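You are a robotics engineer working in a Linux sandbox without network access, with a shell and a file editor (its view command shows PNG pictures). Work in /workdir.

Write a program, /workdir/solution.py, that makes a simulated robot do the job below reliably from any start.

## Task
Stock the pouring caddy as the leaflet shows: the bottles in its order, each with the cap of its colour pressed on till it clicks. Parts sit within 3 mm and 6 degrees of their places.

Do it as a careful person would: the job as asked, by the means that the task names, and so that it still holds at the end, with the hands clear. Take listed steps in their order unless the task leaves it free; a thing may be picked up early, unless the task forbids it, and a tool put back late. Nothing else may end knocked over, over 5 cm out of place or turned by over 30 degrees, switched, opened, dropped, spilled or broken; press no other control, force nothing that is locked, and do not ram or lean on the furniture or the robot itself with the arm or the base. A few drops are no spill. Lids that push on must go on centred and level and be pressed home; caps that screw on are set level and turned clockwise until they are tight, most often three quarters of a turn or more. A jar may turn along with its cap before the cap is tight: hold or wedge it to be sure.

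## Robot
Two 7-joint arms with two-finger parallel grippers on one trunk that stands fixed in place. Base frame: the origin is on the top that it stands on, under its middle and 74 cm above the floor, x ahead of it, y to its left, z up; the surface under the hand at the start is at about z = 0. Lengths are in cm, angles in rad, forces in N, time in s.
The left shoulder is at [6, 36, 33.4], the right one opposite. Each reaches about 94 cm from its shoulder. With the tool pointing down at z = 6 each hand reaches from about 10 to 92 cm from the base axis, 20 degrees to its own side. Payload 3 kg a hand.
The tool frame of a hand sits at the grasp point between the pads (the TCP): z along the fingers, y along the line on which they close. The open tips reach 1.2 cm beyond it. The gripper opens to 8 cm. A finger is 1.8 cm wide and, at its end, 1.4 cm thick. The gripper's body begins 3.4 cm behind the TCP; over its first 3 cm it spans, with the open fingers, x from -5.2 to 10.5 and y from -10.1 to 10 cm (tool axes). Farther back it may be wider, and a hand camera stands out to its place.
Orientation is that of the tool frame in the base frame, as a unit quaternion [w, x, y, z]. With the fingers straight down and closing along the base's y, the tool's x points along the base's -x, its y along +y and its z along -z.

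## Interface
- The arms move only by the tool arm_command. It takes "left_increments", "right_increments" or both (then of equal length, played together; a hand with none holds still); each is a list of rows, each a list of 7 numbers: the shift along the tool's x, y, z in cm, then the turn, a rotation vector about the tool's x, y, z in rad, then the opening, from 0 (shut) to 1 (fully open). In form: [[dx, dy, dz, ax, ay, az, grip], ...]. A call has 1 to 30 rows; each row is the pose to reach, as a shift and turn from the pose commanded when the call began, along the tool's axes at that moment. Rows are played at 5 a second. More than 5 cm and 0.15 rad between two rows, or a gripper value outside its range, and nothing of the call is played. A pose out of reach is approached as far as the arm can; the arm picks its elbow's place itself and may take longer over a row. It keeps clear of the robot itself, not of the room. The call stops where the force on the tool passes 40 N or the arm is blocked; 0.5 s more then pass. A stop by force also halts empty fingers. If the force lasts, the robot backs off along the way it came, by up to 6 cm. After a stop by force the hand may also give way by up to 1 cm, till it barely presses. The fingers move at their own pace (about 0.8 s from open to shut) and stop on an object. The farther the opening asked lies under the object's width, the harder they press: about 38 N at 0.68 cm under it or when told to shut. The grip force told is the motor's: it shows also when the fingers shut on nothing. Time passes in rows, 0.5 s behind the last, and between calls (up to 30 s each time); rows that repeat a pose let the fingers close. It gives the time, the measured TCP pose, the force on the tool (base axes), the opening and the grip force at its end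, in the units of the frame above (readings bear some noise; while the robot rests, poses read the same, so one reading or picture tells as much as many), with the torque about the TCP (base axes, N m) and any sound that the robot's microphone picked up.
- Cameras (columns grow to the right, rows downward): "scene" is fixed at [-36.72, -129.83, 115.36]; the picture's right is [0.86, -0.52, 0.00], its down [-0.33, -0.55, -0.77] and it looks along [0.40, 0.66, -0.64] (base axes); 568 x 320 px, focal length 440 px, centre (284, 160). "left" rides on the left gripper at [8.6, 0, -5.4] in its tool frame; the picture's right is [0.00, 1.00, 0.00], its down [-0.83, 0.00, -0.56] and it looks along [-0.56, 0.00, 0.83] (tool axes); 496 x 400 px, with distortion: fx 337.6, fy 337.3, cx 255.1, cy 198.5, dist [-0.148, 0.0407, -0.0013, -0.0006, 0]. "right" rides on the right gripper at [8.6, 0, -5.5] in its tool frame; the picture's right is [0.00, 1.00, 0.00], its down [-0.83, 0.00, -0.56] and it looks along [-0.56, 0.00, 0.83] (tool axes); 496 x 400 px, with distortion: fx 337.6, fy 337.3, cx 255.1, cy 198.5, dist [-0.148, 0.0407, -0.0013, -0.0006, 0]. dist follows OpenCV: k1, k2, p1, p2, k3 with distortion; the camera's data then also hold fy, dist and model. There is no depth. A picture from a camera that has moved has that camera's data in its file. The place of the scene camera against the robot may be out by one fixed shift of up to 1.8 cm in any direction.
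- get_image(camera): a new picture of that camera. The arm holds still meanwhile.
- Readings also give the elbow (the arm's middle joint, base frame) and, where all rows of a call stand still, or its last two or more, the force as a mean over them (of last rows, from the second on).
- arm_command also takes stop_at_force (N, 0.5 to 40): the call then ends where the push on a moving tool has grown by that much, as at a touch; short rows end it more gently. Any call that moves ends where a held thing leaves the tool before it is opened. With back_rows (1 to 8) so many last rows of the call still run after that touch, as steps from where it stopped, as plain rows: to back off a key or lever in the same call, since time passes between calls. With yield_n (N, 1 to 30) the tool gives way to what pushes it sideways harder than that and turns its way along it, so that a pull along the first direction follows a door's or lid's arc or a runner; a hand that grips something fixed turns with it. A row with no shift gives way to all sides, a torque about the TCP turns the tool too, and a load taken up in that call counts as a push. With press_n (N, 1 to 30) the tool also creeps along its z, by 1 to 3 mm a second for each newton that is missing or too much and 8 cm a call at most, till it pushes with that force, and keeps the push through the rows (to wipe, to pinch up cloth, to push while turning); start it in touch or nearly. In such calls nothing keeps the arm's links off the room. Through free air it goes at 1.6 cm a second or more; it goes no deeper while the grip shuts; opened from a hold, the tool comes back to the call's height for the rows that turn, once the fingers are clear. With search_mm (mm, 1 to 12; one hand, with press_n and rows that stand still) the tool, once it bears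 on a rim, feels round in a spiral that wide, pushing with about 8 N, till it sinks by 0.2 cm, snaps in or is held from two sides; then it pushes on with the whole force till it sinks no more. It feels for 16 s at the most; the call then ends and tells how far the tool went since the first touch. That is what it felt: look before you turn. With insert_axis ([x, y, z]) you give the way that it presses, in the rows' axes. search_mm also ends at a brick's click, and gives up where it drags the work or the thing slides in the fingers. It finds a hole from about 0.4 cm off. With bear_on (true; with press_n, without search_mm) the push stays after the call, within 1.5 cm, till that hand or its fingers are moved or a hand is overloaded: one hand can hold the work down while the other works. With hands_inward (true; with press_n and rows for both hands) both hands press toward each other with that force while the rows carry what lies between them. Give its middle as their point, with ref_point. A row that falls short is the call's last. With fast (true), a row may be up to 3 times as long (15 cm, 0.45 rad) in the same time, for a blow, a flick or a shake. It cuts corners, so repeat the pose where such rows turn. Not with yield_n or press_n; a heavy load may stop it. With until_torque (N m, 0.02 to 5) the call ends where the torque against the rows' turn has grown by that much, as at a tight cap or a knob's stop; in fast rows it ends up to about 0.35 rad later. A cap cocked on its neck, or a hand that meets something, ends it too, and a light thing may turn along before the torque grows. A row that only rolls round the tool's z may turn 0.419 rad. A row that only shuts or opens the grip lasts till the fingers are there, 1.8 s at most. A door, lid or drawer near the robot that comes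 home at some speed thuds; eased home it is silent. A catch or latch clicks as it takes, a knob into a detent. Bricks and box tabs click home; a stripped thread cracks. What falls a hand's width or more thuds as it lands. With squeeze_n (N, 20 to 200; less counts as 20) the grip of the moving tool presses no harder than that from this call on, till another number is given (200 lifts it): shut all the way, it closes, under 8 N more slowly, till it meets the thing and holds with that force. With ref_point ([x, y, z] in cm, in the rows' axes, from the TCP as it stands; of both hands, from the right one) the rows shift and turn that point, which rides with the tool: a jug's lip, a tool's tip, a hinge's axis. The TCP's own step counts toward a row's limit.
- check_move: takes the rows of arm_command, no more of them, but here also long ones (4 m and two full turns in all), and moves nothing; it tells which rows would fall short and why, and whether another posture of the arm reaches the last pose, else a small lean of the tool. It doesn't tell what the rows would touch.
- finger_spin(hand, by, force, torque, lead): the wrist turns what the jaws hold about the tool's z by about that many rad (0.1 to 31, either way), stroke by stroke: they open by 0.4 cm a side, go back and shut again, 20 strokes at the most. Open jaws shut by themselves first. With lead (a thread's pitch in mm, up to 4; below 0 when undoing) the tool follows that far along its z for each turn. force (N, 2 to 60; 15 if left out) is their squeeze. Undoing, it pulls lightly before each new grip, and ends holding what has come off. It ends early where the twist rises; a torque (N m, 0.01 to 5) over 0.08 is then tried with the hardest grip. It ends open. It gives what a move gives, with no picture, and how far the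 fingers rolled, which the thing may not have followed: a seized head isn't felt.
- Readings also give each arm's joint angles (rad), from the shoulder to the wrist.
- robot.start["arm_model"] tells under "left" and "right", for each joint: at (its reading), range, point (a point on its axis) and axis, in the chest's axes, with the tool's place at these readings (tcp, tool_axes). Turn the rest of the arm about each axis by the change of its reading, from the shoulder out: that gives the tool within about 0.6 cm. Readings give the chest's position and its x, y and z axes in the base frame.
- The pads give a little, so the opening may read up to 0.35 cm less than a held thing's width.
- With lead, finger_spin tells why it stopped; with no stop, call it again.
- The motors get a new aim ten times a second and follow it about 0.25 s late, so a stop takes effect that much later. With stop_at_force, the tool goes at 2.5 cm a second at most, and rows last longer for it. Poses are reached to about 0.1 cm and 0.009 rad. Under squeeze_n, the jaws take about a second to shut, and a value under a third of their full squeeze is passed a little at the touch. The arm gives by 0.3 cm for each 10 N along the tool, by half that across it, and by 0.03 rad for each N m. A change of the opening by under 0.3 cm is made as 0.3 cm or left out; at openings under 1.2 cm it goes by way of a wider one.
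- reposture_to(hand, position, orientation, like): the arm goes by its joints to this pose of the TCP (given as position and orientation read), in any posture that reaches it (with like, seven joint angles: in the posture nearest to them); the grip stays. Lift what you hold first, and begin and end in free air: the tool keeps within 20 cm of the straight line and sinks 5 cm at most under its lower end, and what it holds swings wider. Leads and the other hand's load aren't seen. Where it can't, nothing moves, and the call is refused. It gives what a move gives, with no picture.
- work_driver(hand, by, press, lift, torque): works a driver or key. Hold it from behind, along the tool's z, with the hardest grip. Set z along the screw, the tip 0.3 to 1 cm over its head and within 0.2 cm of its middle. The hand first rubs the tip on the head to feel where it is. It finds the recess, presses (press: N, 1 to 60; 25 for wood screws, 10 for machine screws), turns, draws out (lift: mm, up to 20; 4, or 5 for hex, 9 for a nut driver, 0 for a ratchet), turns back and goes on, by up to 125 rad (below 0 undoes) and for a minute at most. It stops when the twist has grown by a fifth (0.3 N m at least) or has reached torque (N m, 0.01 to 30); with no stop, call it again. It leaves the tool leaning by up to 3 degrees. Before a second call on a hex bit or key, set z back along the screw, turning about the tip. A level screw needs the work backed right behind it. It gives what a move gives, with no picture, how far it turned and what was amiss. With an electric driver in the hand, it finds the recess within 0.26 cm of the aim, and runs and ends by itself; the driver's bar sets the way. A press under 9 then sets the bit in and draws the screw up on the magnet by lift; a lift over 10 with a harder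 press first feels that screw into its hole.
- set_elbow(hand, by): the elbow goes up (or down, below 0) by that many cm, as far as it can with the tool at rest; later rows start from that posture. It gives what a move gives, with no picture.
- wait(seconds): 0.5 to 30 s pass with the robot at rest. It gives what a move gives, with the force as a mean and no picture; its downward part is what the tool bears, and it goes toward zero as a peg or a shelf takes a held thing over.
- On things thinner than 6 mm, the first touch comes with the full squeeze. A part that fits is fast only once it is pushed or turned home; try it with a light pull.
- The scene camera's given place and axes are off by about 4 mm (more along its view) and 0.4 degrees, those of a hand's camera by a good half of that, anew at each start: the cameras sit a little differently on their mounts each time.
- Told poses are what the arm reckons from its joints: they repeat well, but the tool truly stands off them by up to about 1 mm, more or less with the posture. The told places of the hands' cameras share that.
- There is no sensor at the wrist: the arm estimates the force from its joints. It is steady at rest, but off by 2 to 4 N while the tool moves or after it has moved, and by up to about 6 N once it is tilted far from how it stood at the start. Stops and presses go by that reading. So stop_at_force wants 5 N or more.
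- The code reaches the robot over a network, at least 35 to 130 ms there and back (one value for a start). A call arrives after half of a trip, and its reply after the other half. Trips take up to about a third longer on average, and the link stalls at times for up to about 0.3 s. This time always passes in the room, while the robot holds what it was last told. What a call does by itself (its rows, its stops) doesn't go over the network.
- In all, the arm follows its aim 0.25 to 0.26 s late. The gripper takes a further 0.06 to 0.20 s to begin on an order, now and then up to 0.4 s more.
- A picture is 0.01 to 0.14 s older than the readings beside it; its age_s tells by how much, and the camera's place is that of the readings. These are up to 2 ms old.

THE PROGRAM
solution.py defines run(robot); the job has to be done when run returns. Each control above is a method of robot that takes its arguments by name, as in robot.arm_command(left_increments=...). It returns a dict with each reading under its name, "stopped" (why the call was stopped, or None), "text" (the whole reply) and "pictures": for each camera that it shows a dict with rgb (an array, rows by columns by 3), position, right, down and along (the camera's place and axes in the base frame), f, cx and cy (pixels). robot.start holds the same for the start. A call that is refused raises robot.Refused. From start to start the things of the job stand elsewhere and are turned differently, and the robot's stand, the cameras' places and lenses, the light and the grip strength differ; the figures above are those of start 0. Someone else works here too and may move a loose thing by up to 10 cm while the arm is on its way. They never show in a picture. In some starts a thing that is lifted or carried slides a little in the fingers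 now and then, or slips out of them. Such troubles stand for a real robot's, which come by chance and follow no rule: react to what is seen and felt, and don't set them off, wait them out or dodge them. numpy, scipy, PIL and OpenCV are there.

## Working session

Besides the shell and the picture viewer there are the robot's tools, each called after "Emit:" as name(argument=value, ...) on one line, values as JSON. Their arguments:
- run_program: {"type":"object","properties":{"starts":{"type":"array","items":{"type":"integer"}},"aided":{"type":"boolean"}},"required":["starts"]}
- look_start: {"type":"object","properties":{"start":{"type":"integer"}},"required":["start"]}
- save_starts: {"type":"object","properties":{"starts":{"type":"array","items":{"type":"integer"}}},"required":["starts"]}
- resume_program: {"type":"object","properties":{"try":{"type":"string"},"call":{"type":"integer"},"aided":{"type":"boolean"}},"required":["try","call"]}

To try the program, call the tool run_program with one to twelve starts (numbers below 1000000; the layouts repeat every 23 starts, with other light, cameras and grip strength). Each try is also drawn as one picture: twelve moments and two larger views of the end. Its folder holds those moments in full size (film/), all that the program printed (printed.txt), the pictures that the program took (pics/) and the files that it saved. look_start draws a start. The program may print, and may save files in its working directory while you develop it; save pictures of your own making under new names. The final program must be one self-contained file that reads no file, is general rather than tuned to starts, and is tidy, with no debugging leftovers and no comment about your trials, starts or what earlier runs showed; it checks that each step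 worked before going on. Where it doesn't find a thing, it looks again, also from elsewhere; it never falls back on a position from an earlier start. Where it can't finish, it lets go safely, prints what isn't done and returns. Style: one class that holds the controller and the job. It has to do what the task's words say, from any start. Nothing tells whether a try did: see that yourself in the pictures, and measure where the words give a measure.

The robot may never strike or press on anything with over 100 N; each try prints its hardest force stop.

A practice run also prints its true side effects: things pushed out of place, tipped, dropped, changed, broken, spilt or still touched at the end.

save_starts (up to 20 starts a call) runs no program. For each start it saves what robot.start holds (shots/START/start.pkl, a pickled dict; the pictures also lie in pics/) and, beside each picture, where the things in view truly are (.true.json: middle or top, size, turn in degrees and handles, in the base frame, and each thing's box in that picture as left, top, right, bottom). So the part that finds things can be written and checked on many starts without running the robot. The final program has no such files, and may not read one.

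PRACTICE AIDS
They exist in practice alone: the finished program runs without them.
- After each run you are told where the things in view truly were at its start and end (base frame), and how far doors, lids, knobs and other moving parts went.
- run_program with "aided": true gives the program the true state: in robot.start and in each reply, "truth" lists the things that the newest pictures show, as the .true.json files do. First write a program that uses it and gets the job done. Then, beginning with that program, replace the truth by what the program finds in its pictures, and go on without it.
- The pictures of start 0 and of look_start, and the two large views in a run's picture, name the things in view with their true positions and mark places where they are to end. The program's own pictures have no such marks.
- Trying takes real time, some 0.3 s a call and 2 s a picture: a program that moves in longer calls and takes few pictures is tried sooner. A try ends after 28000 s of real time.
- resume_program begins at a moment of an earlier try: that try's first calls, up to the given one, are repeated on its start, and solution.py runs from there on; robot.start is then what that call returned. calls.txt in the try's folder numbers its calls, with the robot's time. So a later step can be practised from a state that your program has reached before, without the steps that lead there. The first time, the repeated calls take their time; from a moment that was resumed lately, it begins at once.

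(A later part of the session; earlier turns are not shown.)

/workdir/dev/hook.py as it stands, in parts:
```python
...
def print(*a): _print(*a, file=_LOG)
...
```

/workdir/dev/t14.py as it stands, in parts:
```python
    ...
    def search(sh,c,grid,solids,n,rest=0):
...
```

```bash
cd /workdir; cat dev/hook.py; cat dev/e9.py; cat dev/b.sh; cat dev/q.py | head -40; cat dev/v.py; cat dev/st.py
```

```text
# ==== DEV HOOK (not in the final build)
import pickle as _pickle, time as _time, traceback as _tb, base64 as _b64, zlib as _zlib
np.set_printoptions(precision=2, suppress=True, linewidth=220)
_LOG = open("log.txt", "w", buffering=1) if __name__ != "__off__" else None
_print = print
def print(*a): _print(*a, file=_LOG)
_NAMES = {"caddy": "pouring caddy", "split cup": "split cup", "divider": "cup divider", "stirrer": "paint stirrer",
          "measuring cup": "measuring cup", "strainer": "flower strainer", "canvas": "small black canvas"}


class _Recorder:
    def __init__(self, robot, first=0):
        self._r, self.log, self.n = robot, [], first
        self.Refused, self.start = robot.Refused, robot.start
        self.log.append(("start", {}, self.slim(robot.start)))
        self.truth = robot.start.get("truth")
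        self.first = first

    @staticmethod
    def slim(r):
        r = dict(r)
        if r.get("pictures"):
            r["pictures"] = {c: {k: v for k, v in p.items() if k != "rgb"} for c, p in r["pictures"].items()}
        return r

    def __getattr__(self, name):
        def f(**kw):
            self.n += 1
            try:
                r = getattr(self._r, name)(**kw)
            except self._r.Refused as e:
                self.log.append((name, kw, str(e))); print(f"  [{self.n}] REFUSED", name, str(e)[:150])
                raise
            self.log.append((name, kw, self.slim(r)))
            if r.get("truth") is not None: self.truth = r["truth"]
            if r.get("stopped"): print(f"  [{self.n}] STOP {name}: {r['stopped'].split('; the commanded')[0].replace('the force on the tool changed by as much as was asked', 'touch')}")
            if r.get("heard"): print(f"  [{self.n}] HEARD {r['heard']}")
            for line in (r.get("text") or "").split("\n"):
                if line and not line.startswith(("head pan", "clock", "left", "right", "chest", "stops so far", "heard")) and name != "get_image" and "stopped" not in line[:10].lower(): print(f"  [{self.n}] TEXT {line[:200]}")
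            return r
        return f


_clearest, _scores = clearest, []
def clearest(*s):
    _scores.append(np.array([x.score for x in s])); return _clearest(*s)


_openness, _open = openness, []
def openness(*a):
    _open.append(_openness(*a)); return _open[-1]


class _Dev(CaddyStocker):
    current = None
    notes, states, t0 = [], {}, _time.time()

    def say(self, *a):
        print(f"  [{self.robot.n}]", *a)

    def true_of(self, thing, near):
        name = _NAMES.get(thing.shape.name) or f"{thing.colour} {'paint bottle' if thing.shape is BOTTLE else 'spout cap'}"
        T = [t for t in self.robot.truth or [] if t["name"] == name]
        return min(T, key=lambda t: norm(np.array(t["centre"]) - near), default=None)

    def err(self, thing):
        if thing is None or thing.pose is None: return ""
        t = self.true_of(thing, thing.middle)
        return f"{thing} err {thing.middle - t['centre']} tilt {t['tilt']}" if t else ""

    def plain(self):
        index = lambda t: None if t is None else self.things.index(t)
        return dict(things=[(t.pose, index(t.base)) for t in self.things], mount={h: m.copy() for h, m in self.mount.items()},
                    load=self.load and (index(self.load.thing), self.load.hand, tuple(self.load.grip)), wood=dict(self.wood))

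    def picture(self, hand):
        p = super().picture(hand)
        self.notes.append((self.robot.n, self.plain()))
        return p

    def plan_pick(self, thing, avoid=()):
        t = _time.process_time(); r = super().plan_pick(thing, avoid)
        if not r: return self.say(f"no pick for {thing} {thing.middle}")
        self.say(f"pick {thing} {thing.middle} {r.hand} lean {np.degrees(lean(r.pose @ r.grip.pose @ DOWN)):.0f} w{r.grip.width} cost {r.cost:.1f} q{r.posture} cpu {_time.process_time() - t:.1f}")
        return r

    def drag(self, thing, way, pull):
        self.say(f"drag {thing} {thing.middle} {way.hand} lean {np.degrees(lean(way.pose)):.0f} pull {pull} from {way.pose[:3, 3]}")
        super().drag(thing, way, pull)
        self.say(f"dragged to {self.tool(way.hand)[:3, 3]} F {self.read(way.hand, 'wrist_force')}")

    def resight(self, thing, picture, solids, doubt=1):
        r = super().resight(thing, picture, solids, doubt)
        if thing is self.current or r.score < 0.6 * thing.shape.sure or thing is self.caddy and norm((r.pose - thing.pose)[:3, 3]) > 0.15: self.say(f"resight {thing} {r.score:.2f} d {six_of(inverse(thing.pose) @ r.pose) * (1, 1, 1, 57.3, 57.3, 57.3)}")
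        return r

    def settle(self, hand, goal, point, tolerance):
        n = self.robot.n; super().settle(hand, goal, point, tolerance)
        self.say(f"settle x{self.robot.n - n} miss {(carry(goal, [point]) - carry(self.tool(hand), [point]))[0]} rot {six_of(inverse(goal) @ self.tool(hand))[3:] * 57.3}", self.err(self.current) if not self.load else "")

    def aim(self, host):
        g = self.load.grip.pose; h = host and host.pose
        _scores.clear(); super().aim(host)
        d = six_of(inverse(self.load.grip.pose) @ g)
        self.say(f"aim {_scores[0]} gap {self.read(self.load.hand, 'finger_gap'):.2f} dgrip {d[:3]} {d[3:] * 57.3} dhost {host and (host.pose - h)[:3, 3]}", self.err(self.held()), self.err(host))

    def place(self, put, host):
        self.say(f"put {'seat' if host else 'stopover'} {put.pose[:3, 3]} cost {put.cost:.1f} q{put.posture}")
        super().place(put, host)

    def set_fingers(self, hand, opening, **options):
        if self.load and opening > 0 and self.load.thing.host.pose is not None:
            self.say(f"release at {self.held().pose[:3, 3] - self.load.thing.goal[:3, 3]} F {self.read(hand, 'wrist_force')}")
        super().set_fingers(hand, opening, **options)

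    def edge_in(self, rim):
        self._rim = rim
        try: return super().edge_in(rim)
        finally: self._rim = None

    _rim = None
    def glide(self, hand, *goals, **options):
        r = super().glide(hand, *goals, **options)
        if r and "falls short" in r: self.say("SHORT", six_of(inverse(goals[-1]) @ self.tool(hand)), self.posture(hand))
        if self._rim is not None and options.get("stride") == 0.2:
            d = six_of(inverse(self._rim) @ self.held().pose); g = six_of(inverse(self._rim) @ goals[-1] @ inverse(self.load.grip.pose))
            self.say(f"edge at {d[:3]} {(d[3:] * 57.3).round(1)} lag {(d - g)[:3]} F {self._rim[:3, :3].T @ self.read(hand, 'wrist_force')}")
        return r

    def check_seat(self, thing, pictures):
        super().check_seat(thing, pictures)
        self.say("seated", thing, thing in self.done, _scores[-1], self._fit.pose is not None and six_of(inverse(thing.goal) @ self._fit.pose) * (1, 1, 1, 57.3, 57.3, 57.3), self.err(thing) if len(pictures) == 1 else "")

    def sight_seated(self, thing, pictures):
        self._fit = super().sight_seated(thing, pictures); return self._fit

    def locate(self, thing, pictures, grid):
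        t = _time.process_time(); _scores.append(None); super().locate(thing, pictures, grid)
        self.say("locate", thing, _scores[-1], thing.pose is not None and f"{thing.middle} lean {np.degrees(lean(thing.pose)):.0f} level {thing.is_level} base {thing.base}", self.err(thing), f"cpu {_time.process_time() - t:.0f}")

    def face(self, thing):
        _open.clear(); old = thing.pose; super().face(thing)
        self.say("face", thing, np.array(_open), f"lean {np.degrees(lean(old)):.0f} -> {np.degrees(lean(thing.pose)):.0f}", self.err(thing))

    def inspect(self):
        print(f"== [{self.robot.n}] inspect"); self.current = None; super().inspect()

    def step(self, thing):
        self.current = thing
        if not self.load:
            st = self.plain(); index = self.things.index
            st.update(reading={k: v for k, v in self.reading.items() if k not in ("pictures", "truth")}, opening=dict(self.opening), done=[index(t) for t in self.done], unfaced=[index(t) for t in self.unfaced],
                      last_seen={index(t): v for t, v in self.last_seen.items()}, room=[tuple(s) for s in self.room_solids], grid=(self.grid[0, 0], self.grid[-1, -1]), free=np.packbits(self.free),
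                      data={k: v for k, v in self.pad_views["left"][0].data.items() if k != "rgb"}, thing=index(thing))
            self.states[self.robot.n] = st
        print(f"== [{self.robot.n}] t={self.reading['clock']:.0f} real={_time.time() - self.t0:.0f} {thing}")
        super().step(thing)

    def restore(self, st):
        T = self.things
        for t, (pose, base) in zip(T, st["things"]): t.pose, t.base = pose, None if base is None else T[base]
        self.load = st["load"] and Load(T[st["load"][0]], st["load"][1], Grip(*st["load"][2]))
        self.mount, self.wood, self.opening = st["mount"], st["wood"], st["opening"]
        self.reading = {**st["reading"], **self.reading}
        self.done, self.last_seen = {T[i] for i in st["done"]}, {T[i]: v for i, v in st["last_seen"].items()}
        self.unfaced = {T[i] for i in st['unfaced']} if 'unfaced' in st else {t for t in self.stock if t.shape.mouth and T.index(t) not in st['faced']}
        self.room_solids = [Solid(*s) for s in st["room"]]
        self.grid = table_grid(st["grid"][0], st["grid"][1] + CELL / 2)
        self.free = np.unpackbits(st["free"])[:self.grid[..., 0].size].reshape(self.grid.shape[:2]).astype(bool)
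        view = Picture({**st["data"], "rgb": np.zeros((400, 496, 3), np.uint8)}, "left", np.eye(4), CAMERA, [])
        self.pad_views = {h: [view] * 5 for h in HANDS}

    def start_up(self):
        if not _STATE: super().start_up()

    def survey(self):
        if _STATE: return self.restore(_STATE)
        super().survey()
        print("survey: missing", [str(t) for t in self.things if t.pose is None], "caddy", self.caddy.middle)

    def put_in(self, thing):
        i = self.stock.index(thing)
        if thing in self.done or _STATE and i + 3 < _STATE["thing"]: return
        if _ONLY is None or i in _ONLY: super().put_in(thing)

    def work(self):
        global PASSES
        if _ONLY is not None: PASSES = 1
        super().work()


def run(robot):
    r = _Recorder(robot, _FIRST)
    c = _Dev(r)
    try:
        c.work()
    except Exception:
        _tb.print_exc(file=_LOG); _tb.print_exc(file=__import__("sys").stdout)
    _print("not done:", [str(t) for t in c.stock if t not in c.done])
    _print(f"END calls {r.n} t={c.reading['clock']:.0f} real={_time.time() - c.t0:.0f} cpu={_time.process_time():.0f}")
    _pickle.dump(dict(log=r.log, first=r.first, notes=c.notes, states=c.states), open("rec.pkl", "wb"))



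_place = _Dev.place
_dropped, _rng = set(), None
_SHARE = {"bottle": 0.2, "cap": 0.2, "split cup": 0.5, "divider": 0.25, "stirrer": 0.25, "canvas": 0.5, "strainer": 0.5, "measuring cup": 0.5}
def _place2(self, put, host):
    global _rng
    _rng = _rng or np.random.default_rng(int(abs(self.caddy.middle[1]) * 1000))
    thing, hand, grip = self.load
    if host and thing not in _dropped:
        _dropped.add(thing)
        if _rng.uniform() < _SHARE[thing.shape.name]:
            self.travel(hand, put.posture, put.park)
            way = unit((self.last_seen[thing] - self.held().middle) * (1, 1, 0)) * _rng.uniform(2, 13) + _rng.normal(size=3) * (2, 2, 0)
            goal = shift(*way) @ self.tool(hand)
            path, n = follow(hand, self.posture(hand)[None], np.linspace(self.tool(hand), goal, 8)[1:, None])
            if n == 7 and arm_room(hand, path[0], self.spheres(hand), *self.scene(hand, put.park, 0)).min() > 0.5:
                self.glide(hand, goal)
                self.say("SLIP at", self.held().middle, "caddy", carry(inverse(self.caddy.pose), [self.held().middle])[0])
                self.set_fingers(hand, grip.width + 1.0); self.set_fingers(hand, 0)
                self.check_load()
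    _place(self, put, host)
_Dev.place = _place2
#!/bin/bash
# b.sh RUN a b : brief log
W=${W:-135} /workdir/dev/p.sh $1 $2 $3 | grep -v "${X:-resight\|settle\|^==\|edge at\|TEXT\|neither\|release}" | sed 's/^ \[[0-9]*\] no pick/no pick/' | awk '!/^no pick/ || !s[$0]++' | uniq
"q.py RUN a:b : per-call joints, tcp and text"
from v import *
R=Run(sys.argv[1]); a,b=map(int,sys.argv[2].split(':'))
for n in range(a,b+1):
    nm,kw,r=R.log[n-R.first]
    if nm in('get_image','wait'): continue
    h=[x for x in HANDS if x+'_increments' in kw or kw.get('hand')==x][0]; rows=kw.get(h+'_increments',[])
    if isinstance(r,str): print(n,h[0],'REFUSED',np.array(kw.get('like',0))); continue
    extra=[l[:150] for l in r['text'].split('\n') if not l.startswith(('left_','right_','clock','chest','stops so'))]
    print(n,h[0],nm[:4],len(rows) or np.array(kw['like']),np.array(r[h+'_position']).round(1),np.array(r[h+'_joint angles']),*extra)
"v.py RUN a:b|i,j cols scale [crop=x0,y0,x1,y1] [draw] : montage of a run's pictures -> pics/m.png"
from lib import *
import os
class Run:
    def __init__(s,name):
        s.dir=sorted(glob.glob(f'/workdir/runs/{name}'))[-1]; d=pickle.load(open(s.dir+'/rec.pkl','rb')); s.log,s.first,s.notes,s.states=d['log'],d['first'],dict(d['notes']),d['states']
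        s.files=sorted((f for f in glob.glob(s.dir+'/pics/*.png') if not os.path.basename(f).startswith('000')),key=lambda f:int(os.path.basename(f).split('_')[0]))
        s.shots=[i+s.first for i,(n,k,r) in enumerate(s.log) if n=='get_image']; s.files=s.files[-len(s.shots):]
    def reading(s,n):
        rd={}
        for nm,k,r in s.log[:n-s.first+1]:
            if isinstance(r,dict): rd.update(r)
        return rd
    def world(s,n):
        st=s.notes[n]; c=CaddyStocker(type('R',(),dict(start=s.reading(n))))
        for t,(p,b) in zip(c.things,st['things']): t.pose,t.base=p,None if b is None else c.things[b]
        c.mount,c.wood=st['mount'],st['wood']; c.load=st['load'] and Load(c.things[st['load'][0]],st['load'][1],Grip(*st['load'][2]))
        for h in HANDS: c.opening[h]=float(c.read(h,'finger_gap'))
        return c
    def picture(s,n):
        c=s.world(n); h=s.log[n-s.first][1]['camera']; d=dict(s.log[n-s.first][2]['pictures'][h]); d['rgb']=cv2.imread(s.files[s.shots.index(n)])[...,::-1].copy()
        T=c.tool(h); arms=arm_solids(OTHER[h],c.posture(OTHER[h]),-3.4)+arm_solids(h,c.posture(h))[:12]
        return Picture(d,h,T,c.mount[h],finger_solids(T,c.read(h,'finger_gap'))+TRUNK+arms,c.wood[h])
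    def truth(s,n): return s.log[n-s.first][2].get('truth')
    def pick(s,spec):
        if ':' in spec: a,b=map(int,spec.split(':')); return [n for n in s.shots if a<=n<=b]
        return [min(s.shots,key=lambda n:abs(n-int(k))) for k in spec.split(',')]
if __name__=='__main__':
    R=Run(sys.argv[1]); ims=[]; sc=float(sys.argv[4]); o=dict((a+'=').split('=')[:2] for a in sys.argv[5:])
    for n in R.pick(sys.argv[2]):
        P=R.picture(n); c=R.world(n)
        T=[t for t in c.things if t.pose is not None and t is not c.leaflet]+([c.held()] if c.load and c.load.hand==P.hand else []) if 'draw' in o else []
        im=cv2.resize(P.data['rgb'],None,fx=sc,fy=sc,interpolation=cv2.INTER_CUBIC if sc>1 else cv2.INTER_AREA)
        for t in T:
            if P.shows(t.probes).any():
                pts=outline(P,t,c.solids(t))[0]
                for u in (P.project(pts)+.5)*sc-.5 if len(pts) else []: cv2.circle(im,tuple(np.int32(u*16)),10,(0,255,0),-1,shift=4)
        im=np.ascontiguousarray(im[::-1,::-1])
        if 'crop' in o: x0,y0,x1,y1=(int(int(v)*sc) for v in o['crop'].split(',')); im=im[y0:y1,x0:x1].copy()
        cv2.putText(im,str(n),(3,14),0,.5,(255,0,0),1); ims.append(im)
    mont(ims,int(sys.argv[3]),'/workdir/pics/m.png',1)
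"restore(RUN, n): controller as it was at the last step start <= n"
from v import *
import time
_runs={}
def restore(run,n):
    R=_runs.get(run) or _runs.setdefault(run,Run(run)); n=max(k for k in R.states if k<=n); st=R.states[n]
    c=CaddyStocker(type('R',(),dict(start=st['reading']))); T=c.things
    for t,(pose,base) in zip(T,st['things']): t.pose,t.base=pose,None if base is None else T[base]
    c.mount,c.wood,c.opening=st['mount'],st['wood'],dict(st['opening'])
    c.done,c.last_seen={T[i] for i in st['done']},{T[i]:v for i,v in st['last_seen'].items()}
    c.room_solids=[Solid(*s) for s in st['room']]; c.grid=table_grid(st['grid'][0],st['grid'][1]+CELL/2)
    c.free=np.unpackbits(st['free'])[:c.grid[...,0].size].reshape(c.grid.shape[:2]).astype(bool)
    c.pad_views={h:[Picture({**st['data'],'rgb':np.zeros((400,496,3),np.uint8)},'left',np.eye(4),CAMERA,[])]*5 for h in HANDS}
    return c
def show(r): return r and f"{r.hand} lean {np.degrees(lean(r.pose@r.grip.pose@DOWN)):.0f} w{r.grip.width} cost {r.cost:.1f} q{r.posture}"
def topview(c,path='/workdir/pics/m.png',S=7,marks=()):
    lo=c.grid[0,0,:2]; hi=c.grid[-1,-1,:2]; g=table_grid(lo,hi,1/S*2)
    im=cv2.resize(np.uint8(c.free*60+120),g.shape[1::-1],interpolation=0)[...,None].repeat(3,2)
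    for z,col in ((0.8,(230,200,120)),(4.5,(200,120,60)),(8,(200,40,40)),(20,(60,0,90))):
        r=Solids(c.solids()+c.room_solids+TRUNK).room((g+z*UP).reshape(-1,1,3),np.zeros(1)).reshape(g.shape[:2]); im[r<0]=col
    for m in marks: cv2.circle(im,tuple(np.int32((np.array(m[:2])-lo)[::-1]*S/2)),7,(0,255,0),1)
    im=cv2.resize(im[::-1,::-1],None,fx=1.6,fy=1.6); cv2.imwrite(path,im[...,::-1]); return im
```

```bash
cd /workdir; cat src/50_motion.py
```

```text
# ------------------------------------------------------------------------ controller and job

CRUISE = 13.5  # Height above which hands and loads cross the table.
ATTEMPTS, PASSES = 12, 3
# Until the room has been seen, the arms keep out of the far part of the table and from beside it.
UNSEEN_ROOM = [box((64, -200, 0), (200, 200, 200)), box((CLEAR_AHEAD, -200, 0), (200, 200, 30)), *sides(-44, 44)]
# A way to bring a hand down on a thing in that pose: from which posture, with the other arm in which,
# and the direction from which it makes the last stretch.
Reach = namedtuple("Reach", "cost hand grip pose posture park lift")
# How a hand leaves again: along lift up to a level, then straight to the place at which it started in that posture.
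WayOut = namedtuple("WayOut", "lift level start posture")
Load = namedtuple("Load", "thing hand grip")


def cheapest(reaches):
    return min(reaches, key=lambda reach: reach.cost, default=None)


class Setback(Exception):
    """A step did not work."""


class CaddyStocker:
    """Drives the robot and does the job."""

    def __init__(self, robot):
        self.robot = robot
        self.reading = dict(robot.start)
        self.rng = np.random.default_rng(0)
        self.opening = dict.fromkeys(HANDS, FULL_GAP)
        self.mount = {hand: CAMERA.copy() for hand in HANDS}
        self.wood = dict.fromkeys(HANDS, WOOD)
        self.pad_views = {hand: [] for hand in HANDS}
        self.shunned = {hand: [] for hand in HANDS}
        self.caddy, self.rack, self.leaflet = Thing(CADDY, "brown"), Thing(RACK, "wood"), Thing(LEAFLET, "white")
        self.stock = stock_list(self.caddy)
        self.things = [self.caddy, self.rack, self.leaflet, *self.stock]
        self.room_solids = UNSEEN_ROOM
        self.grid = self.free = None         # Points on the table, and which of them have nothing strange on them.
        self.way_out = {}                    # For a hand that is down, how it came there.
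        self.load = None
        self.last_seen = {}
        self.missed = defaultdict(list)      # For a thing, the poses in which the fingers did not get it.
        self.unfaced = {thing for thing in self.stock if thing.shape is CAP}  # Their mouths may be at either end.
        self.faint = set()                   # Things that are hard to see, so that not seeing them means little.
        self.given_up = set()                # Lost things that have been searched for in vain.
        self.done = set()
        self.setbacks = self.misses = 0      # Setbacks with the thing that is due, and since the last pick.
        self.heard = ""

    # ---- talking to the robot

    def call(self, control, **arguments):
        """Runs a control and returns why it was stopped, if it was."""
        try:
            reply = getattr(self.robot, control)(**arguments)
        except self.robot.Refused as refusal:
            raise Setback(f"{control} was refused: {refusal}") from refusal
        self.reading.update(reply)
        self.heard += reply.get("heard") or ""
        return reply["stopped"]

    def read(self, hand, name):
        return np.array(self.reading[f"{hand}_{name}"], float)

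    def tool(self, hand):
        pose = shift(*self.read(hand, "position"))
        pose[:3, :3] = Rotation.from_quat(np.roll(self.read(hand, "orientation"), -1)).as_matrix()
        return pose

    def posture(self, hand):
        return self.read(hand, "joint angles")

    def play(self, hand, steps, **options):
        rows = [[*map(float, step), self.opening[hand] / FULL_GAP] for step in steps]
        return self.call("arm_command", **{f"{hand}_increments": rows}, **options)

    def glide(self, hand, *goals, stride=3.0, start=None, **options):
        """Moves the tool along straight lines through the goals, by at most stride for each row; tells why it did not arrive.

        The moves count from where the tool is, or from start: where it would be if nothing pressed on it.
        """
        rows, start = [np.zeros(6)], self.tool(hand) if start is None else start
        for goal in goals:
            way = six_of(inverse(start) @ goal) - rows[-1]
            count = int(max(norm(way[:3]) / stride, norm(way[3:]) / min(0.1, stride / 5))) + 1
            rows += list(rows[-1] + np.linspace(0, way, min(count, 30 // len(goals)) + 1)[1:])
        stopped = self.play(hand, rows[1:], **options)
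        return stopped or not self.has_reached(hand, goals[-1]) and f"the {hand} arm falls short"

    def has_reached(self, hand, goal):
        miss = six_of(inverse(goal) @ self.tool(hand))
        return norm(miss[:3]) < 0.45 and norm(miss[3:]) < 0.04

    def approach(self, hand, *goals, **options):
        """Like glide, but not to arrive is a setback, after which the arm shuns the postures of that way down."""
        stopped = self.glide(hand, *goals, **options)
        if not self.has_reached(hand, goals[-1]):
            self.shunned[hand] += [self.posture(hand), self.way_out[hand].posture]
            raise Setback(stopped)

    def set_fingers(self, hand, opening, **options):
        self.opening[hand] = float(np.clip(opening, 0, FULL_GAP))
        self.play(hand, [np.zeros(6)], **options)

    # ---- planning motions

    def solids(self, *without):
        return [solid for thing in self.things if thing.pose is not None and thing not in without for solid in thing.solids]

    def scene(self, hand, other, level, *without):
        """The solids and the zones that an arm must keep clear of, with the other in that posture and the table at that level."""
        arm = arm_solids(OTHER[hand], other)
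        return (Solids(TRUNK + arm + self.room_solids + self.solids(*without) + [floor_at(level)]),
                Solids(FOOT_ZONES + [solid._replace(pad=solid.pad + BERTH) for solid in arm]))

    def carries(self, hand):
        return self.load is not None and self.load.hand == hand

    def spheres(self, hand):
        """The hand, with its load."""
        spheres = hand_spheres(self.opening[hand])
        return with_load(spheres, self.load.thing, self.load.grip) if self.carries(hand) else spheres

    def is_at(self, hand, posture):
        return np.abs(self.posture(hand) - posture).max() < 0.2

    def parks(self, hand):
        """Where the arm can wait, the nearest first."""
        return sorted(PARKS, key=lambda park: norm(park - self.posture(hand)))

    def aversion(self, hand, postures, other):
        """High for postures at a joint's limit, folded, close to the other arm's shoulder, and where the robot would not go before."""
        wrists, shoulder = carry(link_frames(hand, postures)[:, 8], [(0, 0, -13)]), link_spheres(link_frames(OTHER[hand], other), (1, 2))
        costs = 4 * ramp(-sphere_gap(wrists, np.array([12]), *shoulder), -2.5, 5) + 4 * np.exp(-limit_room(postures) / 0.04).sum(1)
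        elbow, roll, wrist = postures[:, 3], np.abs(postures[:, 4]), postures[:, 5]
        costs += 4 * ramp(elbow, 2.95, 0.12) + 8 * ramp(elbow, 2.78, 0.12) * ramp(-np.abs(roll - 1.6), -0.5, 0.2)
        costs += 2 * ramp(-wrist, -0.2, 0.5) * ramp(roll, 1.1, 0.6)
        return costs + sum(4 * (np.abs(postures - shunned).max(1) < 0.4) for shunned in self.shunned[hand])

    def effort(self, hand, postures, park):
        """The cost of going to each posture, with the other arm parked there."""
        return posture_cost(postures, self.posture(hand)) + self.aversion(hand, postures, park) + 0.5 * (not self.is_at(OTHER[hand], park))

    def route(self, hand, goal):
        """Postures from the present one to the goal between which the arm can swing freely, high over the table."""
        start, spheres = self.posture(hand), self.spheres(hand)
        scenes = self.scene(hand, self.posture(OTHER[hand]), 0), [Solids([floor_at(CRUISE - 1.5)] + (self.held().solids if self.carries(OTHER[hand]) else []))]
        vias = start + self.rng.uniform(size=(900, 1)) * (goal - start)
        vias += self.rng.uniform(-0.7, 1, (900, 1)).clip(0) * (DRAWN_IN - vias) * (DRAWN_IN != 0)
        vias += self.rng.normal(size=(900, 7)) * np.linspace(0.15, 1.0, 900)[:, None] * (1, 0.8, 0.6, 0.8, 0.6, 0.7, 1)
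        end_room = [arm_room(hand, np.array([start, goal]), spheres, *scene) for scene in scenes]

        def passable(a, b):
            path = np.linspace(a, b, int(np.abs(b - a).max() / 0.035) + 2)
            away = np.abs(path[:, None] - (start, goal)).max(2)
            wanted = [np.minimum(1.5, (room - slack + 4 * away).min(1)) for room, slack in zip(end_room, (0.1, 1.0))]
            return all((arm_room(hand, path[first::5], spheres, *scene) >= least[first::5]).all()
                       for first in (2, 4, 0, 1, 3) if first < len(path) for scene, least in zip(scenes, wanted))

        if passable(start, goal):
            return [start, goal]
        vias = vias[(limit_room(vias).min(1) > 0.1) & (link_frames(hand, vias)[:, 8, 2, 3] < 70)]
        vias = vias[np.min([arm_room(hand, vias, spheres, *scene) for scene in scenes], axis=0) > 2.5]
        nodes = np.vstack([goal, vias[::len(vias) // 120 + 1]])
        to_goal = norm(nodes - goal) + 0.5 * (np.arange(len(nodes)) > 0)
        tolls = 0.5 + 0.4 * self.aversion(hand, nodes, self.posture(OTHER[hand])) * (np.arange(len(nodes)) > 0)
        queue, reached = [(0.0, 0.0, -1, ())], set()
        for _ in range(2500):
            if not queue:
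                break
            _, length, node, trail = heapq.heappop(queue)
            points = [start] + [nodes[index] for index in trail]
            if node in reached or trail and not passable(*points[-2:]):
                continue
            if node == 0:
                return points
            reached.add(node)
            lengths = length + norm(nodes - points[-1]) + tolls
            for index, total in enumerate(lengths):
                heapq.heappush(queue, (total + 3 * to_goal[index], total, index, trail + (index,)))
        raise Setback(f"no free way for the {hand} arm")

    def stray(self, hand, posture):
        """How far the arm's links are from where they are in that posture."""
        frames = link_frames(hand, np.array([posture, self.posture(hand)]))
        return norm(frames[0, :, :3, 3] - frames[1, :, :3, 3])[[4, 5, 8]].max()

    def reposture(self, hand, posture):
        """Goes to a posture by the joints or, where the robot refuses that, by leading the tool along the same way."""
        pose, start = tool_at(hand, posture), self.posture(hand)
        try:
            stopped = self.call("reposture_to", hand=hand, position=pose[:3, 3].tolist(), like=posture.tolist(),
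                                orientation=np.roll(Rotation.from_matrix(pose[:3, :3]).as_quat(), 1).tolist())
        except Setback:
            for via in np.linspace(start, posture, int(np.abs(posture - start).max() / 0.3) + 2)[1:]:
                if (stopped := self.glide(hand, tool_at(hand, via))) or self.stray(hand, via) > 8:
                    break
        if stopped:
            raise Setback(stopped)

    def swing(self, hand, goal):
        """Brings the arm to a posture, planning anew whenever it has left the route."""
        for slack in (2.5, 2.5, 6, 6, 6):
            points = self.route(hand, goal)
            legs = [np.linspace(a, b, int(np.abs(b - a)[:6].max() / 0.9) + 2)[1:] for a, b in zip(points, points[1:])]
            for posture in np.vstack(legs):
                self.reposture(hand, posture)
                if not self.is_at(hand, posture):
                    break
            if self.stray(hand, goal) < slack and norm((self.tool(hand) - tool_at(hand, goal))[:3, 3]) < 1:
                return
        raise Setback(f"the {hand} arm has not reached its posture")

    def park(self, hand, posture):
        for _ in range(3):
            with suppress(Setback):
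                if not self.is_at(hand, posture):
                    self.swing(hand, posture)
        if not self.is_at(hand, posture):
            raise Setback(f"the {hand} arm cannot get out of the way")

    def travel(self, hand, goal, park):
        """Parks the other arm, if need be after making way for it, and brings this one to a posture."""
        try:
            self.park(OTHER[hand], park)
        except Setback:
            self.park(hand, self.parks(hand)[0])
            self.park(OTHER[hand], park)
        try:
            self.swing(hand, goal)
        except Setback:
            self.shunned[hand].append(goal)
            raise

    def come_down(self, hand, goal, lift, distance, **options):
        """Brings a hand to that distance from the goal, in the direction of lift, and notes the way back."""
        hover = shift(*distance * lift) @ goal
        self.way_out.setdefault(hand, WayOut(lift, hover[2, 3], self.tool(hand)[:3, 3], self.posture(hand)))
        self.approach(hand, hover, stride=1.5, **options)

    def rise(self, hand):
        """Takes a hand back the way it came down, also if its load slips out meanwhile."""
        if hand in self.way_out:
            lift, level, start, _ = self.way_out.pop(hand)
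            for _ in range(2):
                tool = self.tool(hand)
                goals = shift(*max(level - tool[2, 3], 0) * lift / lift[2]) @ tool, shift(*start - tool[:3, 3]) @ tool
                if "left the tool" not in (self.glide(hand, *goals, stride=1.2) or ""):
                    break
```

```bash
cd /workdir; export OMP_NUM_THREADS=1 OPENBLAS_NUM_THREADS=1; for s in 67 52; do echo "#### $s"; grep -n "stirrer" runs/027_start$s/log.txt | grep -v "resight\|no pick\|settle" | cut -c1-220 | tail -32; done
```

```text
#### 67
511:== [1067] t=1914 real=2359 birch stirrer
512:  [1067] pick birch stirrer [25.47 26.6   8.8 ] right lean 20 w1.8 cost 5.0 q[ 1.25  0.49 -0.08  1.6   0.38  1.21 -2.12] cpu 5.7
513:birch stirrer: no free way for the right arm
514:== [1067] t=1914 real=2378 birch stirrer
515:  [1067] pick birch stirrer [25.47 26.6   8.8 ] right lean 20 w0.3 cost 5.0 q[ 1.03  0.3   0.24  2.03  0.06  0.49 -0.37] cpu 5.6
522:birch stirrer: the birch stirrer is not in the fingers
523:== [1084] t=1963 real=2418 birch stirrer
528:  [1094] locate birch stirrer [0.12 0.33] [38.21 40.33  5.79] lean 137 level False base None birch stirrer err [10.91  8.83 -4.91] tilt 0 cpu 8
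529:  [1094] pick birch stirrer [38.21 40.33  5.79] left lean 57 w1.8 cost 10.9 q[ 0.49  0.15 -0.22  2.31 -0.39  1.6  -2.52] cpu 5.3
534:birch stirrer: the birch stirrer is no longer where it was
535:== [1107] t=2021 real=2486 birch stirrer
540:  [1122] locate birch stirrer [0.17 0.2 ] False  cpu 8
544:  [1135] locate birch stirrer [0.19 0.13] False  cpu 10
549:  [1148] locate birch stirrer [0.31 0.1 ] [25.36 26.64  8.84] lean 0 level False base brown caddy birch stirrer err [-4.04  0.14  1.94] tilt 0 cpu 10
550:  [1148] pick birch stirrer [25.36 26.64  8.84] right lean 20 w0.3 cost 8.8 q[ 1.01  0.3   0.26  2.04  0.06  0.48 -0.37] cpu 5.8
556:birch stirrer: the birch stirrer is not in the fingers
557:== [1166] t=2194 real=2703 birch stirrer
562:  [1176] locate birch stirrer [0.19 0.24] False  cpu 7
567:  [1190] locate birch stirrer [0.13 0.23] False  cpu 11
572:  [1204] locate birch stirrer [0.15 0.26] False  cpu 9
577:  [1214] locate birch stirrer [0.21 0.28] False  cpu 12
581:  [1225] locate birch stirrer [0.22 0.31] [38.24 54.31  4.13] lean 90 level False base None birch stirrer err [10.94 22.81 -6.57] tilt 0 cpu 9
584:  [1225] drag birch stirrer [38.24 54.31  4.13] left lean 19 pull [7.73 1.31 0.  ] from [38.63 54.29  6.36]
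587:birch stirrer: the birch stirrer had to be dragged free
588:== [1235] t=2350 real=2863 birch stirrer
593:  [1244] locate birch stirrer [0.41 0.27] [25.51 26.65  6.85] lean 1 level False base brown caddy birch stirrer err [-3.89  0.15 -0.05] tilt 0 cpu 7
606:  [1256] seated birch stirrer True [0.62 0.55 0.51] [-0.01 -0.2  -0.04 -1.23  0.02 -0.39] 
607:  [1256] seated birch stirrer True [0.18 0.18 0.18] [ 0.12 -0.    0.   -1.13  0.05 -0.07] 
667:  [1300] seated birch stirrer True [0.57 0.5  0.48] [ 0.01 -0.08  0.02 -0.19  0.08 -0.29] 
668:  [1300] seated birch stirrer True [0.25 0.28 0.28] [ 0.33  0.02 -0.02 -0.26  0.55 -0.03] 
718:  [1312] seated birch stirrer True [0.59 0.51 0.46] [-0.   -0.02  0.02  0.14  0.11 -0.23] 
719:  [1312] seated birch stirrer True [0.27 0.27 0.28] [ 0.31  0.03 -0.01 -0.52  0.27  0.06] 
#### 52
711:== [1564] t=2470 real=2858 birch stirrer
712:  [1564] pick birch stirrer [45.55 15.85  6.25] right lean 0 w0.3 cost 1.1 q[-0.    0.76  1.16  1.71 -0.75  1.18 -1.57] cpu 0.2
720:birch stirrer: the birch stirrer is not in the fingers
721:== [1582] t=2494 real=2879 birch stirrer
725:  [1591] locate birch stirrer [0.22 0.21] [29.57  1.27  6.84] lean 0 level False base brown caddy birch stirrer err [-1.53 -0.93 -2.06] tilt 0 cpu 7
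726:== [1591] t=2503 real=2894 birch stirrer
727:  [1591] pick birch stirrer [44.44 11.01  6.25] right lean 0 w0.3 cost 0.6 q[ 0.9   0.27 -0.02  1.95  0.01  0.92 -2.04] cpu 0.2
732:  [1603] aim [0.56 0.59 0.57] gap 0.30 dgrip [-0.  0. -0.] [-0.   -0.29  0.08] dhost [ 0.01 -0.06  0.  ] birch stirrer err [-0.01 -0.07  0.01] tilt 1 brown caddy err [ 0.06 -0.08  0.  ] tilt 0
733:  [1606] aim [0.55 0.59 0.58] gap 0.30 dgrip [0. 0. 0.] [0.   0.23 0.06] dhost [-0.06 -0.01  0.  ] birch stirrer err [ 0.   -0.11 -0.04] tilt 1 brown caddy err [-0.   -0.08  0.  ] tilt 0
740:  [1621] seated birch stirrer True [0.63 0.59 0.56] [-0.02 -0.06 -0.01 -0.25  0.46 -0.09] birch stirrer err [ 0.01 -0.1  -0.05] tilt 0
752:  [1634] seated birch stirrer True [0.18 0.2  0.22] [-0.26 -0.01  0.   -0.42 -0.88 -0.11] 
753:  [1634] seated birch stirrer True [0.61 0.56 0.39] [-0.23 -0.06  0.02  0.12  1.05 -0.45] 
886:  [2116] seated birch stirrer False [0.11 0.12 0.14] [ 0.06 -0.04 -0.   -0.28 -0.74  0.04] 
887:  [2116] seated birch stirrer True [0.59 0.55 0.47] [-0.01 -0.13 -0.02 -0.57  0.08 -0.31] 
898:== [2233] t=3727 real=4088 birch stirrer
903:  [2243] locate birch stirrer [0.18 0.36] [43.35 15.07  2.65] lean 90 level True base None birch stirrer err [12.25 12.97 -6.25] tilt 0 cpu 8
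905:  [2243] drag birch stirrer [43.35 15.07  2.65] left lean 11 pull [-2.32  4.11  0.  ] from [43.57 15.02  4.43]
910:birch stirrer: the birch stirrer had to be dragged free
911:== [2252] t=3775 real=4125 birch stirrer
916:  [2266] locate birch stirrer [0.35 0.24] [29.49  1.4   6.85] lean 0 level False base brown caddy birch stirrer err [-1.61 -0.7  -2.05] tilt 0 cpu 8
929:  [2275] seated birch stirrer True [0.28 0.29 0.27] [ 0.29  0.26  0.   -0.46  0.86  0.32] 
930:  [2275] seated birch stirrer True [0.59 0.56 0.49] [-0.02 -0.08 -0.   -0.3   0.04 -0.37] 
```

```bash
cd /workdir; export OMP_NUM_THREADS=1 OPENBLAS_NUM_THREADS=1; cat > /tmp/sc.py <<'E'
import re,glob,collections,numpy as np
D=collections.defaultdict(list)
for f in glob.glob('/workdir/runs/02[2-7]_*/log.txt'):
    insp=False
    for l in open(f):
        if l.startswith('=='): insp='inspect' in l
        m=re.search(r'seated (\w+) (bottle|split cup|divider|canvas|strainer|measuring cup|stirrer) (True|False) \[([^\]]*)\]',l)
        if m: D[m[2],insp].append((float(m[4].split()[0]),f.split('/')[-2],l.split()[0]))
for k in sorted(D):
    v=sorted(D[k]); print(k,len(v),np.percentile([x[0] for x in v],[5,25,50,90]).round(2),[(a,b[2:3]+b[9:],c) for a,b,c in v[:7]])
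E
python3 /tmp/sc.py; cd dev; python3 v.py 027_start52 2256:2275 3 1 draw
```

```text
('bottle', False) 205 [0.   0.14 0.22 0.32] [(0.0, '227', '[246]'), (0.0, '228', '[132]'), (0.0, '235', '[114]'), (0.0, '235', '[155]'), (0.0, '242', '[199]'), (0.0, '428', '[122]'), (0.0, '428', '[220]')]
('bottle', True) 357 [0.22 0.26 0.3  0.39] [(0.17, '455', '[991]'), (0.17, '554', '[374]'), (0.19, '424', '[761]'), (0.19, '455', '[917]'), (0.19, '462', '[976]'), (0.2, '229', '[1199]'), (0.2, '434', '[860]')]
('canvas', False) 30 [0.34 0.44 0.47 0.54] [(0.01, '449', '[1061]'), (0.32, '242', '[795]'), (0.36, '764', '[707]'), (0.37, '760', '[1140]'), (0.4, '223', '[924]'), (0.43, '424', '[616]'), (0.43, '765', '[1348]')]
('canvas', True) 52 [0.31 0.36 0.4  0.48] [(0.15, '749', '[1077]'), (0.28, '454', '[1258]'), (0.3, '759', '[945]'), (0.31, '454', '[1364]'), (0.33, '455', '[991]'), (0.33, '767', '[1256]'), (0.33, '767', '[1312]')]
('divider', False) 56 [0.51 0.63 0.65 0.71] [(0.0, '760', '[1053]'), (0.32, '765', '[1255]'), (0.42, '758', '[1580]'), (0.54, '434', '[705]'), (0.55, '223', '[840]'), (0.57, '424', '[548]'), (0.57, '463', '[764]')]
('divider', True) 90 [0.38 0.44 0.47 0.55] [(0.07, '760', '[1770]'), (0.32, '750', '[928]'), (0.37, '750', '[928]'), (0.38, '229', '[1158]'), (0.38, '764', '[947]'), (0.39, '760', '[1551]'), (0.41, '454', '[1364]')]
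('measuring cup', False) 29 [0.48 0.74 0.77 0.81] [(0.25, '449', '[1204]'), (0.4, '463', '[878]'), (0.61, '453', '[781]'), (0.67, '454', '[1164]'), (0.71, '428', '[844]'), (0.73, '434', '[791]'), (0.74, '424', '[695]')]
('measuring cup', True) 49 [0.51 0.62 0.65 0.7 ] [(0.46, '455', '[991]'), (0.49, '454', '[1258]'), (0.5, '227', '[1495]'), (0.52, '455', '[917]'), (0.57, '750', '[928]'), (0.58, '424', '[761]'), (0.58, '463', '[995]')]
('split cup', False) 30 [0.2  0.39 0.5  0.72] [(0.12, '454', '[897]'), (0.16, '245', '[954]'), (0.25, '223', '[779]'), (0.3, '453', '[621]'), (0.35, '242', '[704]'), (0.37, '236', '[546]'), (0.38, '227', '[887]')]
('split cup', True) 50 [0.18 0.28 0.35 0.5 ] [(0.1, '454', '[1258]'), (0.15, '764', '[947]'), (0.18, '752', '[2116]'), (0.19, '236', '[834]'), (0.2, '438', '[1299]'), (0.21, '758', '[1700]'), (0.22, '237', '[855]')]
('stirrer', False) 60 [0.49 0.61 0.66 0.79] [(0.32, '448', '[922]'), (0.4, '454', '[1345]'), (0.48, '424', '[724]'), (0.49, '223', '[1022]'), (0.49, '438', '[1011]'), (0.49, '455', '[851]'), (0.52, '223', '[1053]')]
('stirrer', True) 109 [0.35 0.58 0.61 0.67] [(0.11, '752', '[2116]'), (0.18, '752', '[1634]'), (0.18, '767', '[1256]'), (0.25, '767', '[1300]'), (0.27, '767', '[1312]'), (0.28, '752', '[2275]'), (0.46, '759', '[955]')]
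('strainer', False) 33 [0.47 0.52 0.58 0.66] [(0.42, '767', '[872]'), (0.47, '750', '[833]'), (0.47, '760', '[1210]'), (0.49, '453', '[748]'), (0.49, '766', '[995]'), (0.5, '449', '[2022]'), (0.5, '749', '[940]')]
('strainer', True) 58 [0.41 0.46 0.48 0.58] [(0.33, '424', '[761]'), (0.33, '454', '[1258]'), (0.37, '455', '[991]'), (0.42, '463', '[995]'), (0.42, '760', '[1770]'), (0.42, '760', '[2011]'), (0.43, '242', '[1084]')]
```

View /workdir/pics/m.png

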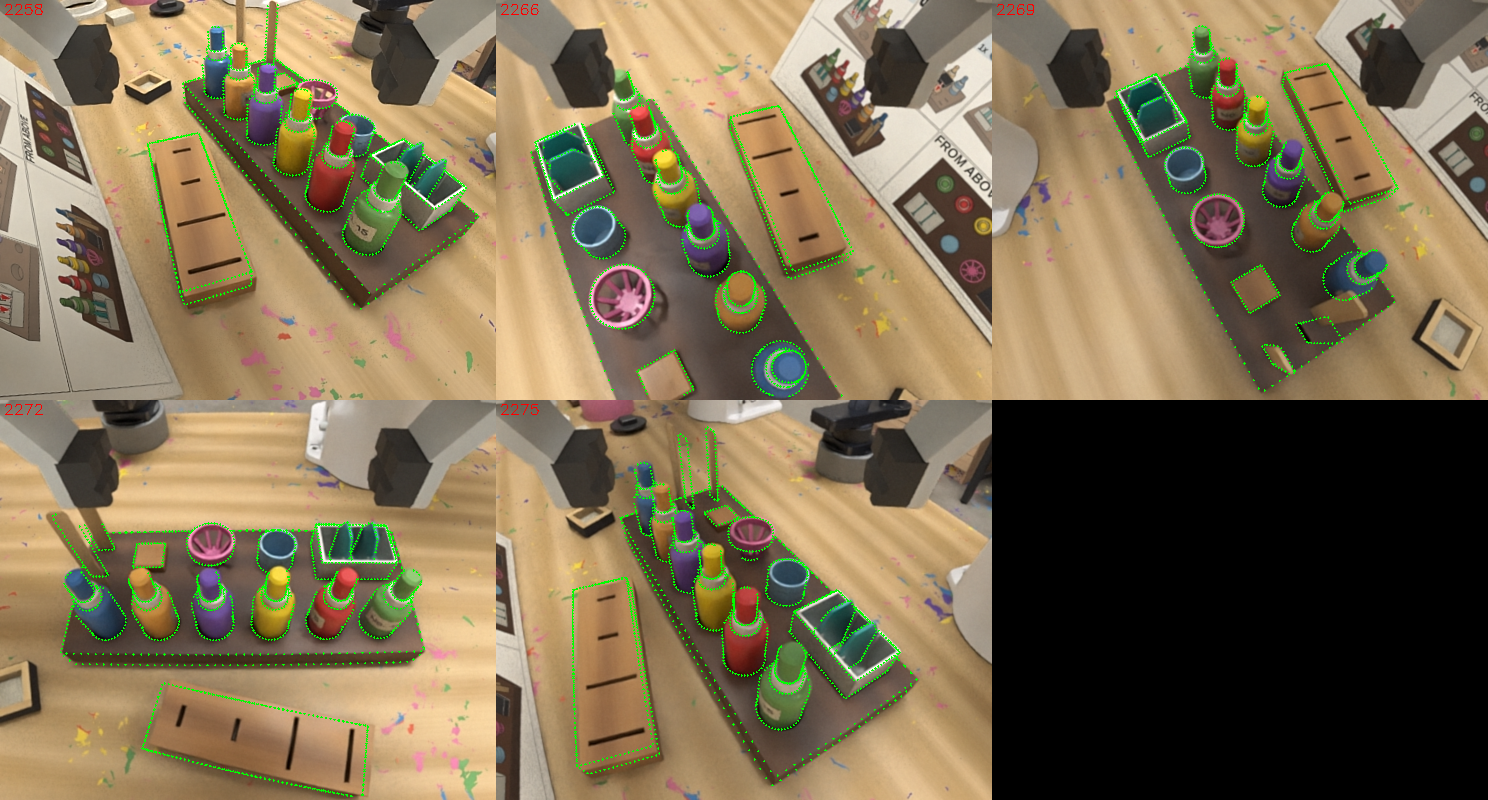

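```bash
cd /workdir; export OMP_NUM_THREADS=1 OPENBLAS_NUM_THREADS=1; for s in 52 58; do echo "#### $s"; grep -n "canvas" runs/027_start$s/log.txt | grep -v "resight\|no pick\|settle" | cut -c1-160 | head -16; done; echo "#### 59";  grep -n "split cup" runs/027_start59/log.txt | grep -v "resight\|no pick\|settle\|==" | cut -c1-200 | head -40
```

```text
#### 52
650:== [1336] t=2050 real=2387 black canvas
651:  [1336] pick black canvas [ 53.04 -27.3    0.9 ] right lean 0 w5 cost 0.7 q[ 0.17  0.1   0.04  2.48 -0.01  0.57  1.43] cpu 0.5
657:black canvas: the black canvas is not in the fingers
658:== [1354] t=2079 real=2414 black canvas
659:  [1363] locate black canvas [0.   0.04] False  cpu 8
660:  [1376] locate black canvas [0.   0.05] False  cpu 13
661:  [1385] locate black canvas [0.   0.03] False  cpu 12
662:  [1405] locate black canvas [0.   0.09] False  cpu 14
663:  [1422] locate black canvas [0.   0.04] False  cpu 7
664:  [1433] locate black canvas [0.   0.01] False  cpu 12
665:  [1452] locate black canvas [0.   0.07] False  cpu 6
666:  [1470] locate black canvas [0.01 0.19] False  cpu 9
667:black canvas: the black canvas was not found
755:  [1647] locate black canvas [0.   0.07] False  cpu 7
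756:  [1656] locate black canvas [0.   0.06] False  cpu 13
757:  [1670] locate black canvas [0.   0.05] False  cpu 12
#### 58
366:== [834] t=1445 real=1747 black canvas
367:  [834] pick black canvas [ 14.34 -17.58   0.9 ] left lean 0 w5 cost 6.8 q[ 0.48  0.62  0.88  2.23 -0.82  0.66  0.1 ] cpu 0.8
374:black canvas: the black canvas is not in the fingers
375:== [858] t=1487 real=1782 black canvas
376:  [868] locate black canvas [0.   0.02] False  cpu 7
377:  [877] locate black canvas [0.   0.01] False  cpu 12
378:  [886] locate black canvas [0.   0.02] False  cpu 13
379:  [906] locate black canvas [0.  0.1] False  cpu 14
380:  [923] locate black canvas [0.   0.05] False  cpu 8
381:  [933] locate black canvas [0.   0.01] False  cpu 9
382:  [949] locate black canvas [0.  0.1] False  cpu 5
383:  [965] locate black canvas [0.01 0.21] False  cpu 9
384:black canvas: the black canvas was not found
458:  [1101] locate black canvas [0.   0.09] False  cpu 11
459:  [1116] locate black canvas [0.   0.12] False  cpu 10
460:  [1125] locate black canvas [0.   0.05] False  cpu 12
#### 59
287:  [729] pick white split cup [47.01  1.37  2.5 ] right lean 20 w0.3 cost 4.7 q[-0.68  0.45  1.34  2.48 -0.52  0.35 -3.53] cpu 0.5
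293:  [747] aim [0.45 0.45 0.45] gap 0.22 dgrip [ 0.01  0.   -0.  ] [-0.07 -0.19 -0.18] dhost [-0.11  0.18  0.  ] white split cup err [-0.03 -0.05  0.02] tilt 0 brown caddy err [-0.01  0.07  0.  ] til
295:white split cup: the right arm falls short
298:white split cup: no free way for the right arm
301:  [755] aim [0.44 0.44 0.43] gap 0.22 dgrip [ 0. -0. -0.] [ 0.03 -0.01  0.02] dhost [-0.   -0.01  0.  ] white split cup err [-0.05 -0.03 -0.01] tilt 0 brown caddy err [-0.02  0.06  0.  ] tilt 0
303:white split cup: the right arm falls short
306:  [762] aim [0.22 0.22 0.22] gap 0.22 dgrip [0. 0. 0.] [-0.06  0.07  0.12] dhost None white split cup err [0.08 0.07 0.09] tilt 0 
307:  [765] aim [0.2 0.2 0.2] gap 0.22 dgrip [-0.  0. -0.] [-0.01  0.1   0.04] dhost None white split cup err [0.04 0.06 0.05] tilt 0 
311:  [785] locate white split cup [0.   0.41] [ 67.46 -59.69   2.5 ] lean 180 level True base None white split cup err [ 13.46 -23.59   0.  ] tilt 0 cpu 8
312:  [785] face white split cup [] lean 180 -> 180 white split cup err [ 13.46 -23.59   0.  ] tilt 0
314:white split cup: neither hand can get at the white split cup
316:  [785] face white split cup [] lean 180 -> 180 white split cup err [ 13.46 -23.59   0.  ] tilt 0
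318:white split cup: neither hand can get at the white split cup
320:  [785] face white split cup [] lean 180 -> 180 white split cup err [ 13.46 -23.59   0.  ] tilt 0
322:white split cup: neither hand can get at the white split cup
324:  [785] face white split cup [] lean 180 -> 180 white split cup err [ 13.46 -23.59   0.  ] tilt 0
326:white split cup: neither hand can get at the white split cup
328:  [785] face white split cup [] lean 180 -> 180 white split cup err [ 13.46 -23.59   0.  ] tilt 0
330:white split cup: neither hand can get at the white split cup
332:  [785] face white split cup [] lean 180 -> 180 white split cup err [ 13.46 -23.59   0.  ] tilt 0
334:white split cup: neither hand can get at the white split cup
336:  [785] face white split cup [] lean 180 -> 180 white split cup err [ 13.46 -23.59   0.  ] tilt 0
338:white split cup: neither hand can get at the white split cup
340:  [785] face white split cup [] lean 180 -> 180 white split cup err [ 13.46 -23.59   0.  ] tilt 0
342:white split cup: neither hand can get at the white split cup
425:  [936] face white split cup [] lean 180 -> 180 white split cup err [ 13.46 -23.59   0.  ] tilt 0
427:white split cup: neither hand can get at the white split cup
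429:  [936] face white split cup [] lean 180 -> 180 white split cup err [ 13.46 -23.59   0.  ] tilt 0
431:white split cup: neither hand can get at the white split cup
433:  [936] face white split cup [] lean 180 -> 180 white split cup err [ 13.46 -23.59   0.  ] tilt 0
435:white split cup: neither hand can get at the white split cup
437:  [936] face white split cup [] lean 180 -> 180 white split cup err [ 13.46 -23.59   0.  ] tilt 0
439:white split cup: neither hand can get at the white split cup
441:  [936] face white split cup [] lean 180 -> 180 white split cup err [ 13.46 -23.59   0.  ] tilt 0
443:white split cup: neither hand can get at the white split cup
445:  [936] face white split cup [] lean 180 -> 180 white split cup err [ 13.46 -23.59   0.  ] tilt 0
447:white split cup: neither hand can get at the white split cup
449:  [936] face white split cup [] lean 180 -> 180 white split cup err [ 13.46 -23.59   0.  ] tilt 0
451:white split cup: neither hand can get at the white split cup
453:  [936] face white split cup [] lean 180 -> 180 white split cup err [ 13.46 -23.59   0.  ] tilt 0
```

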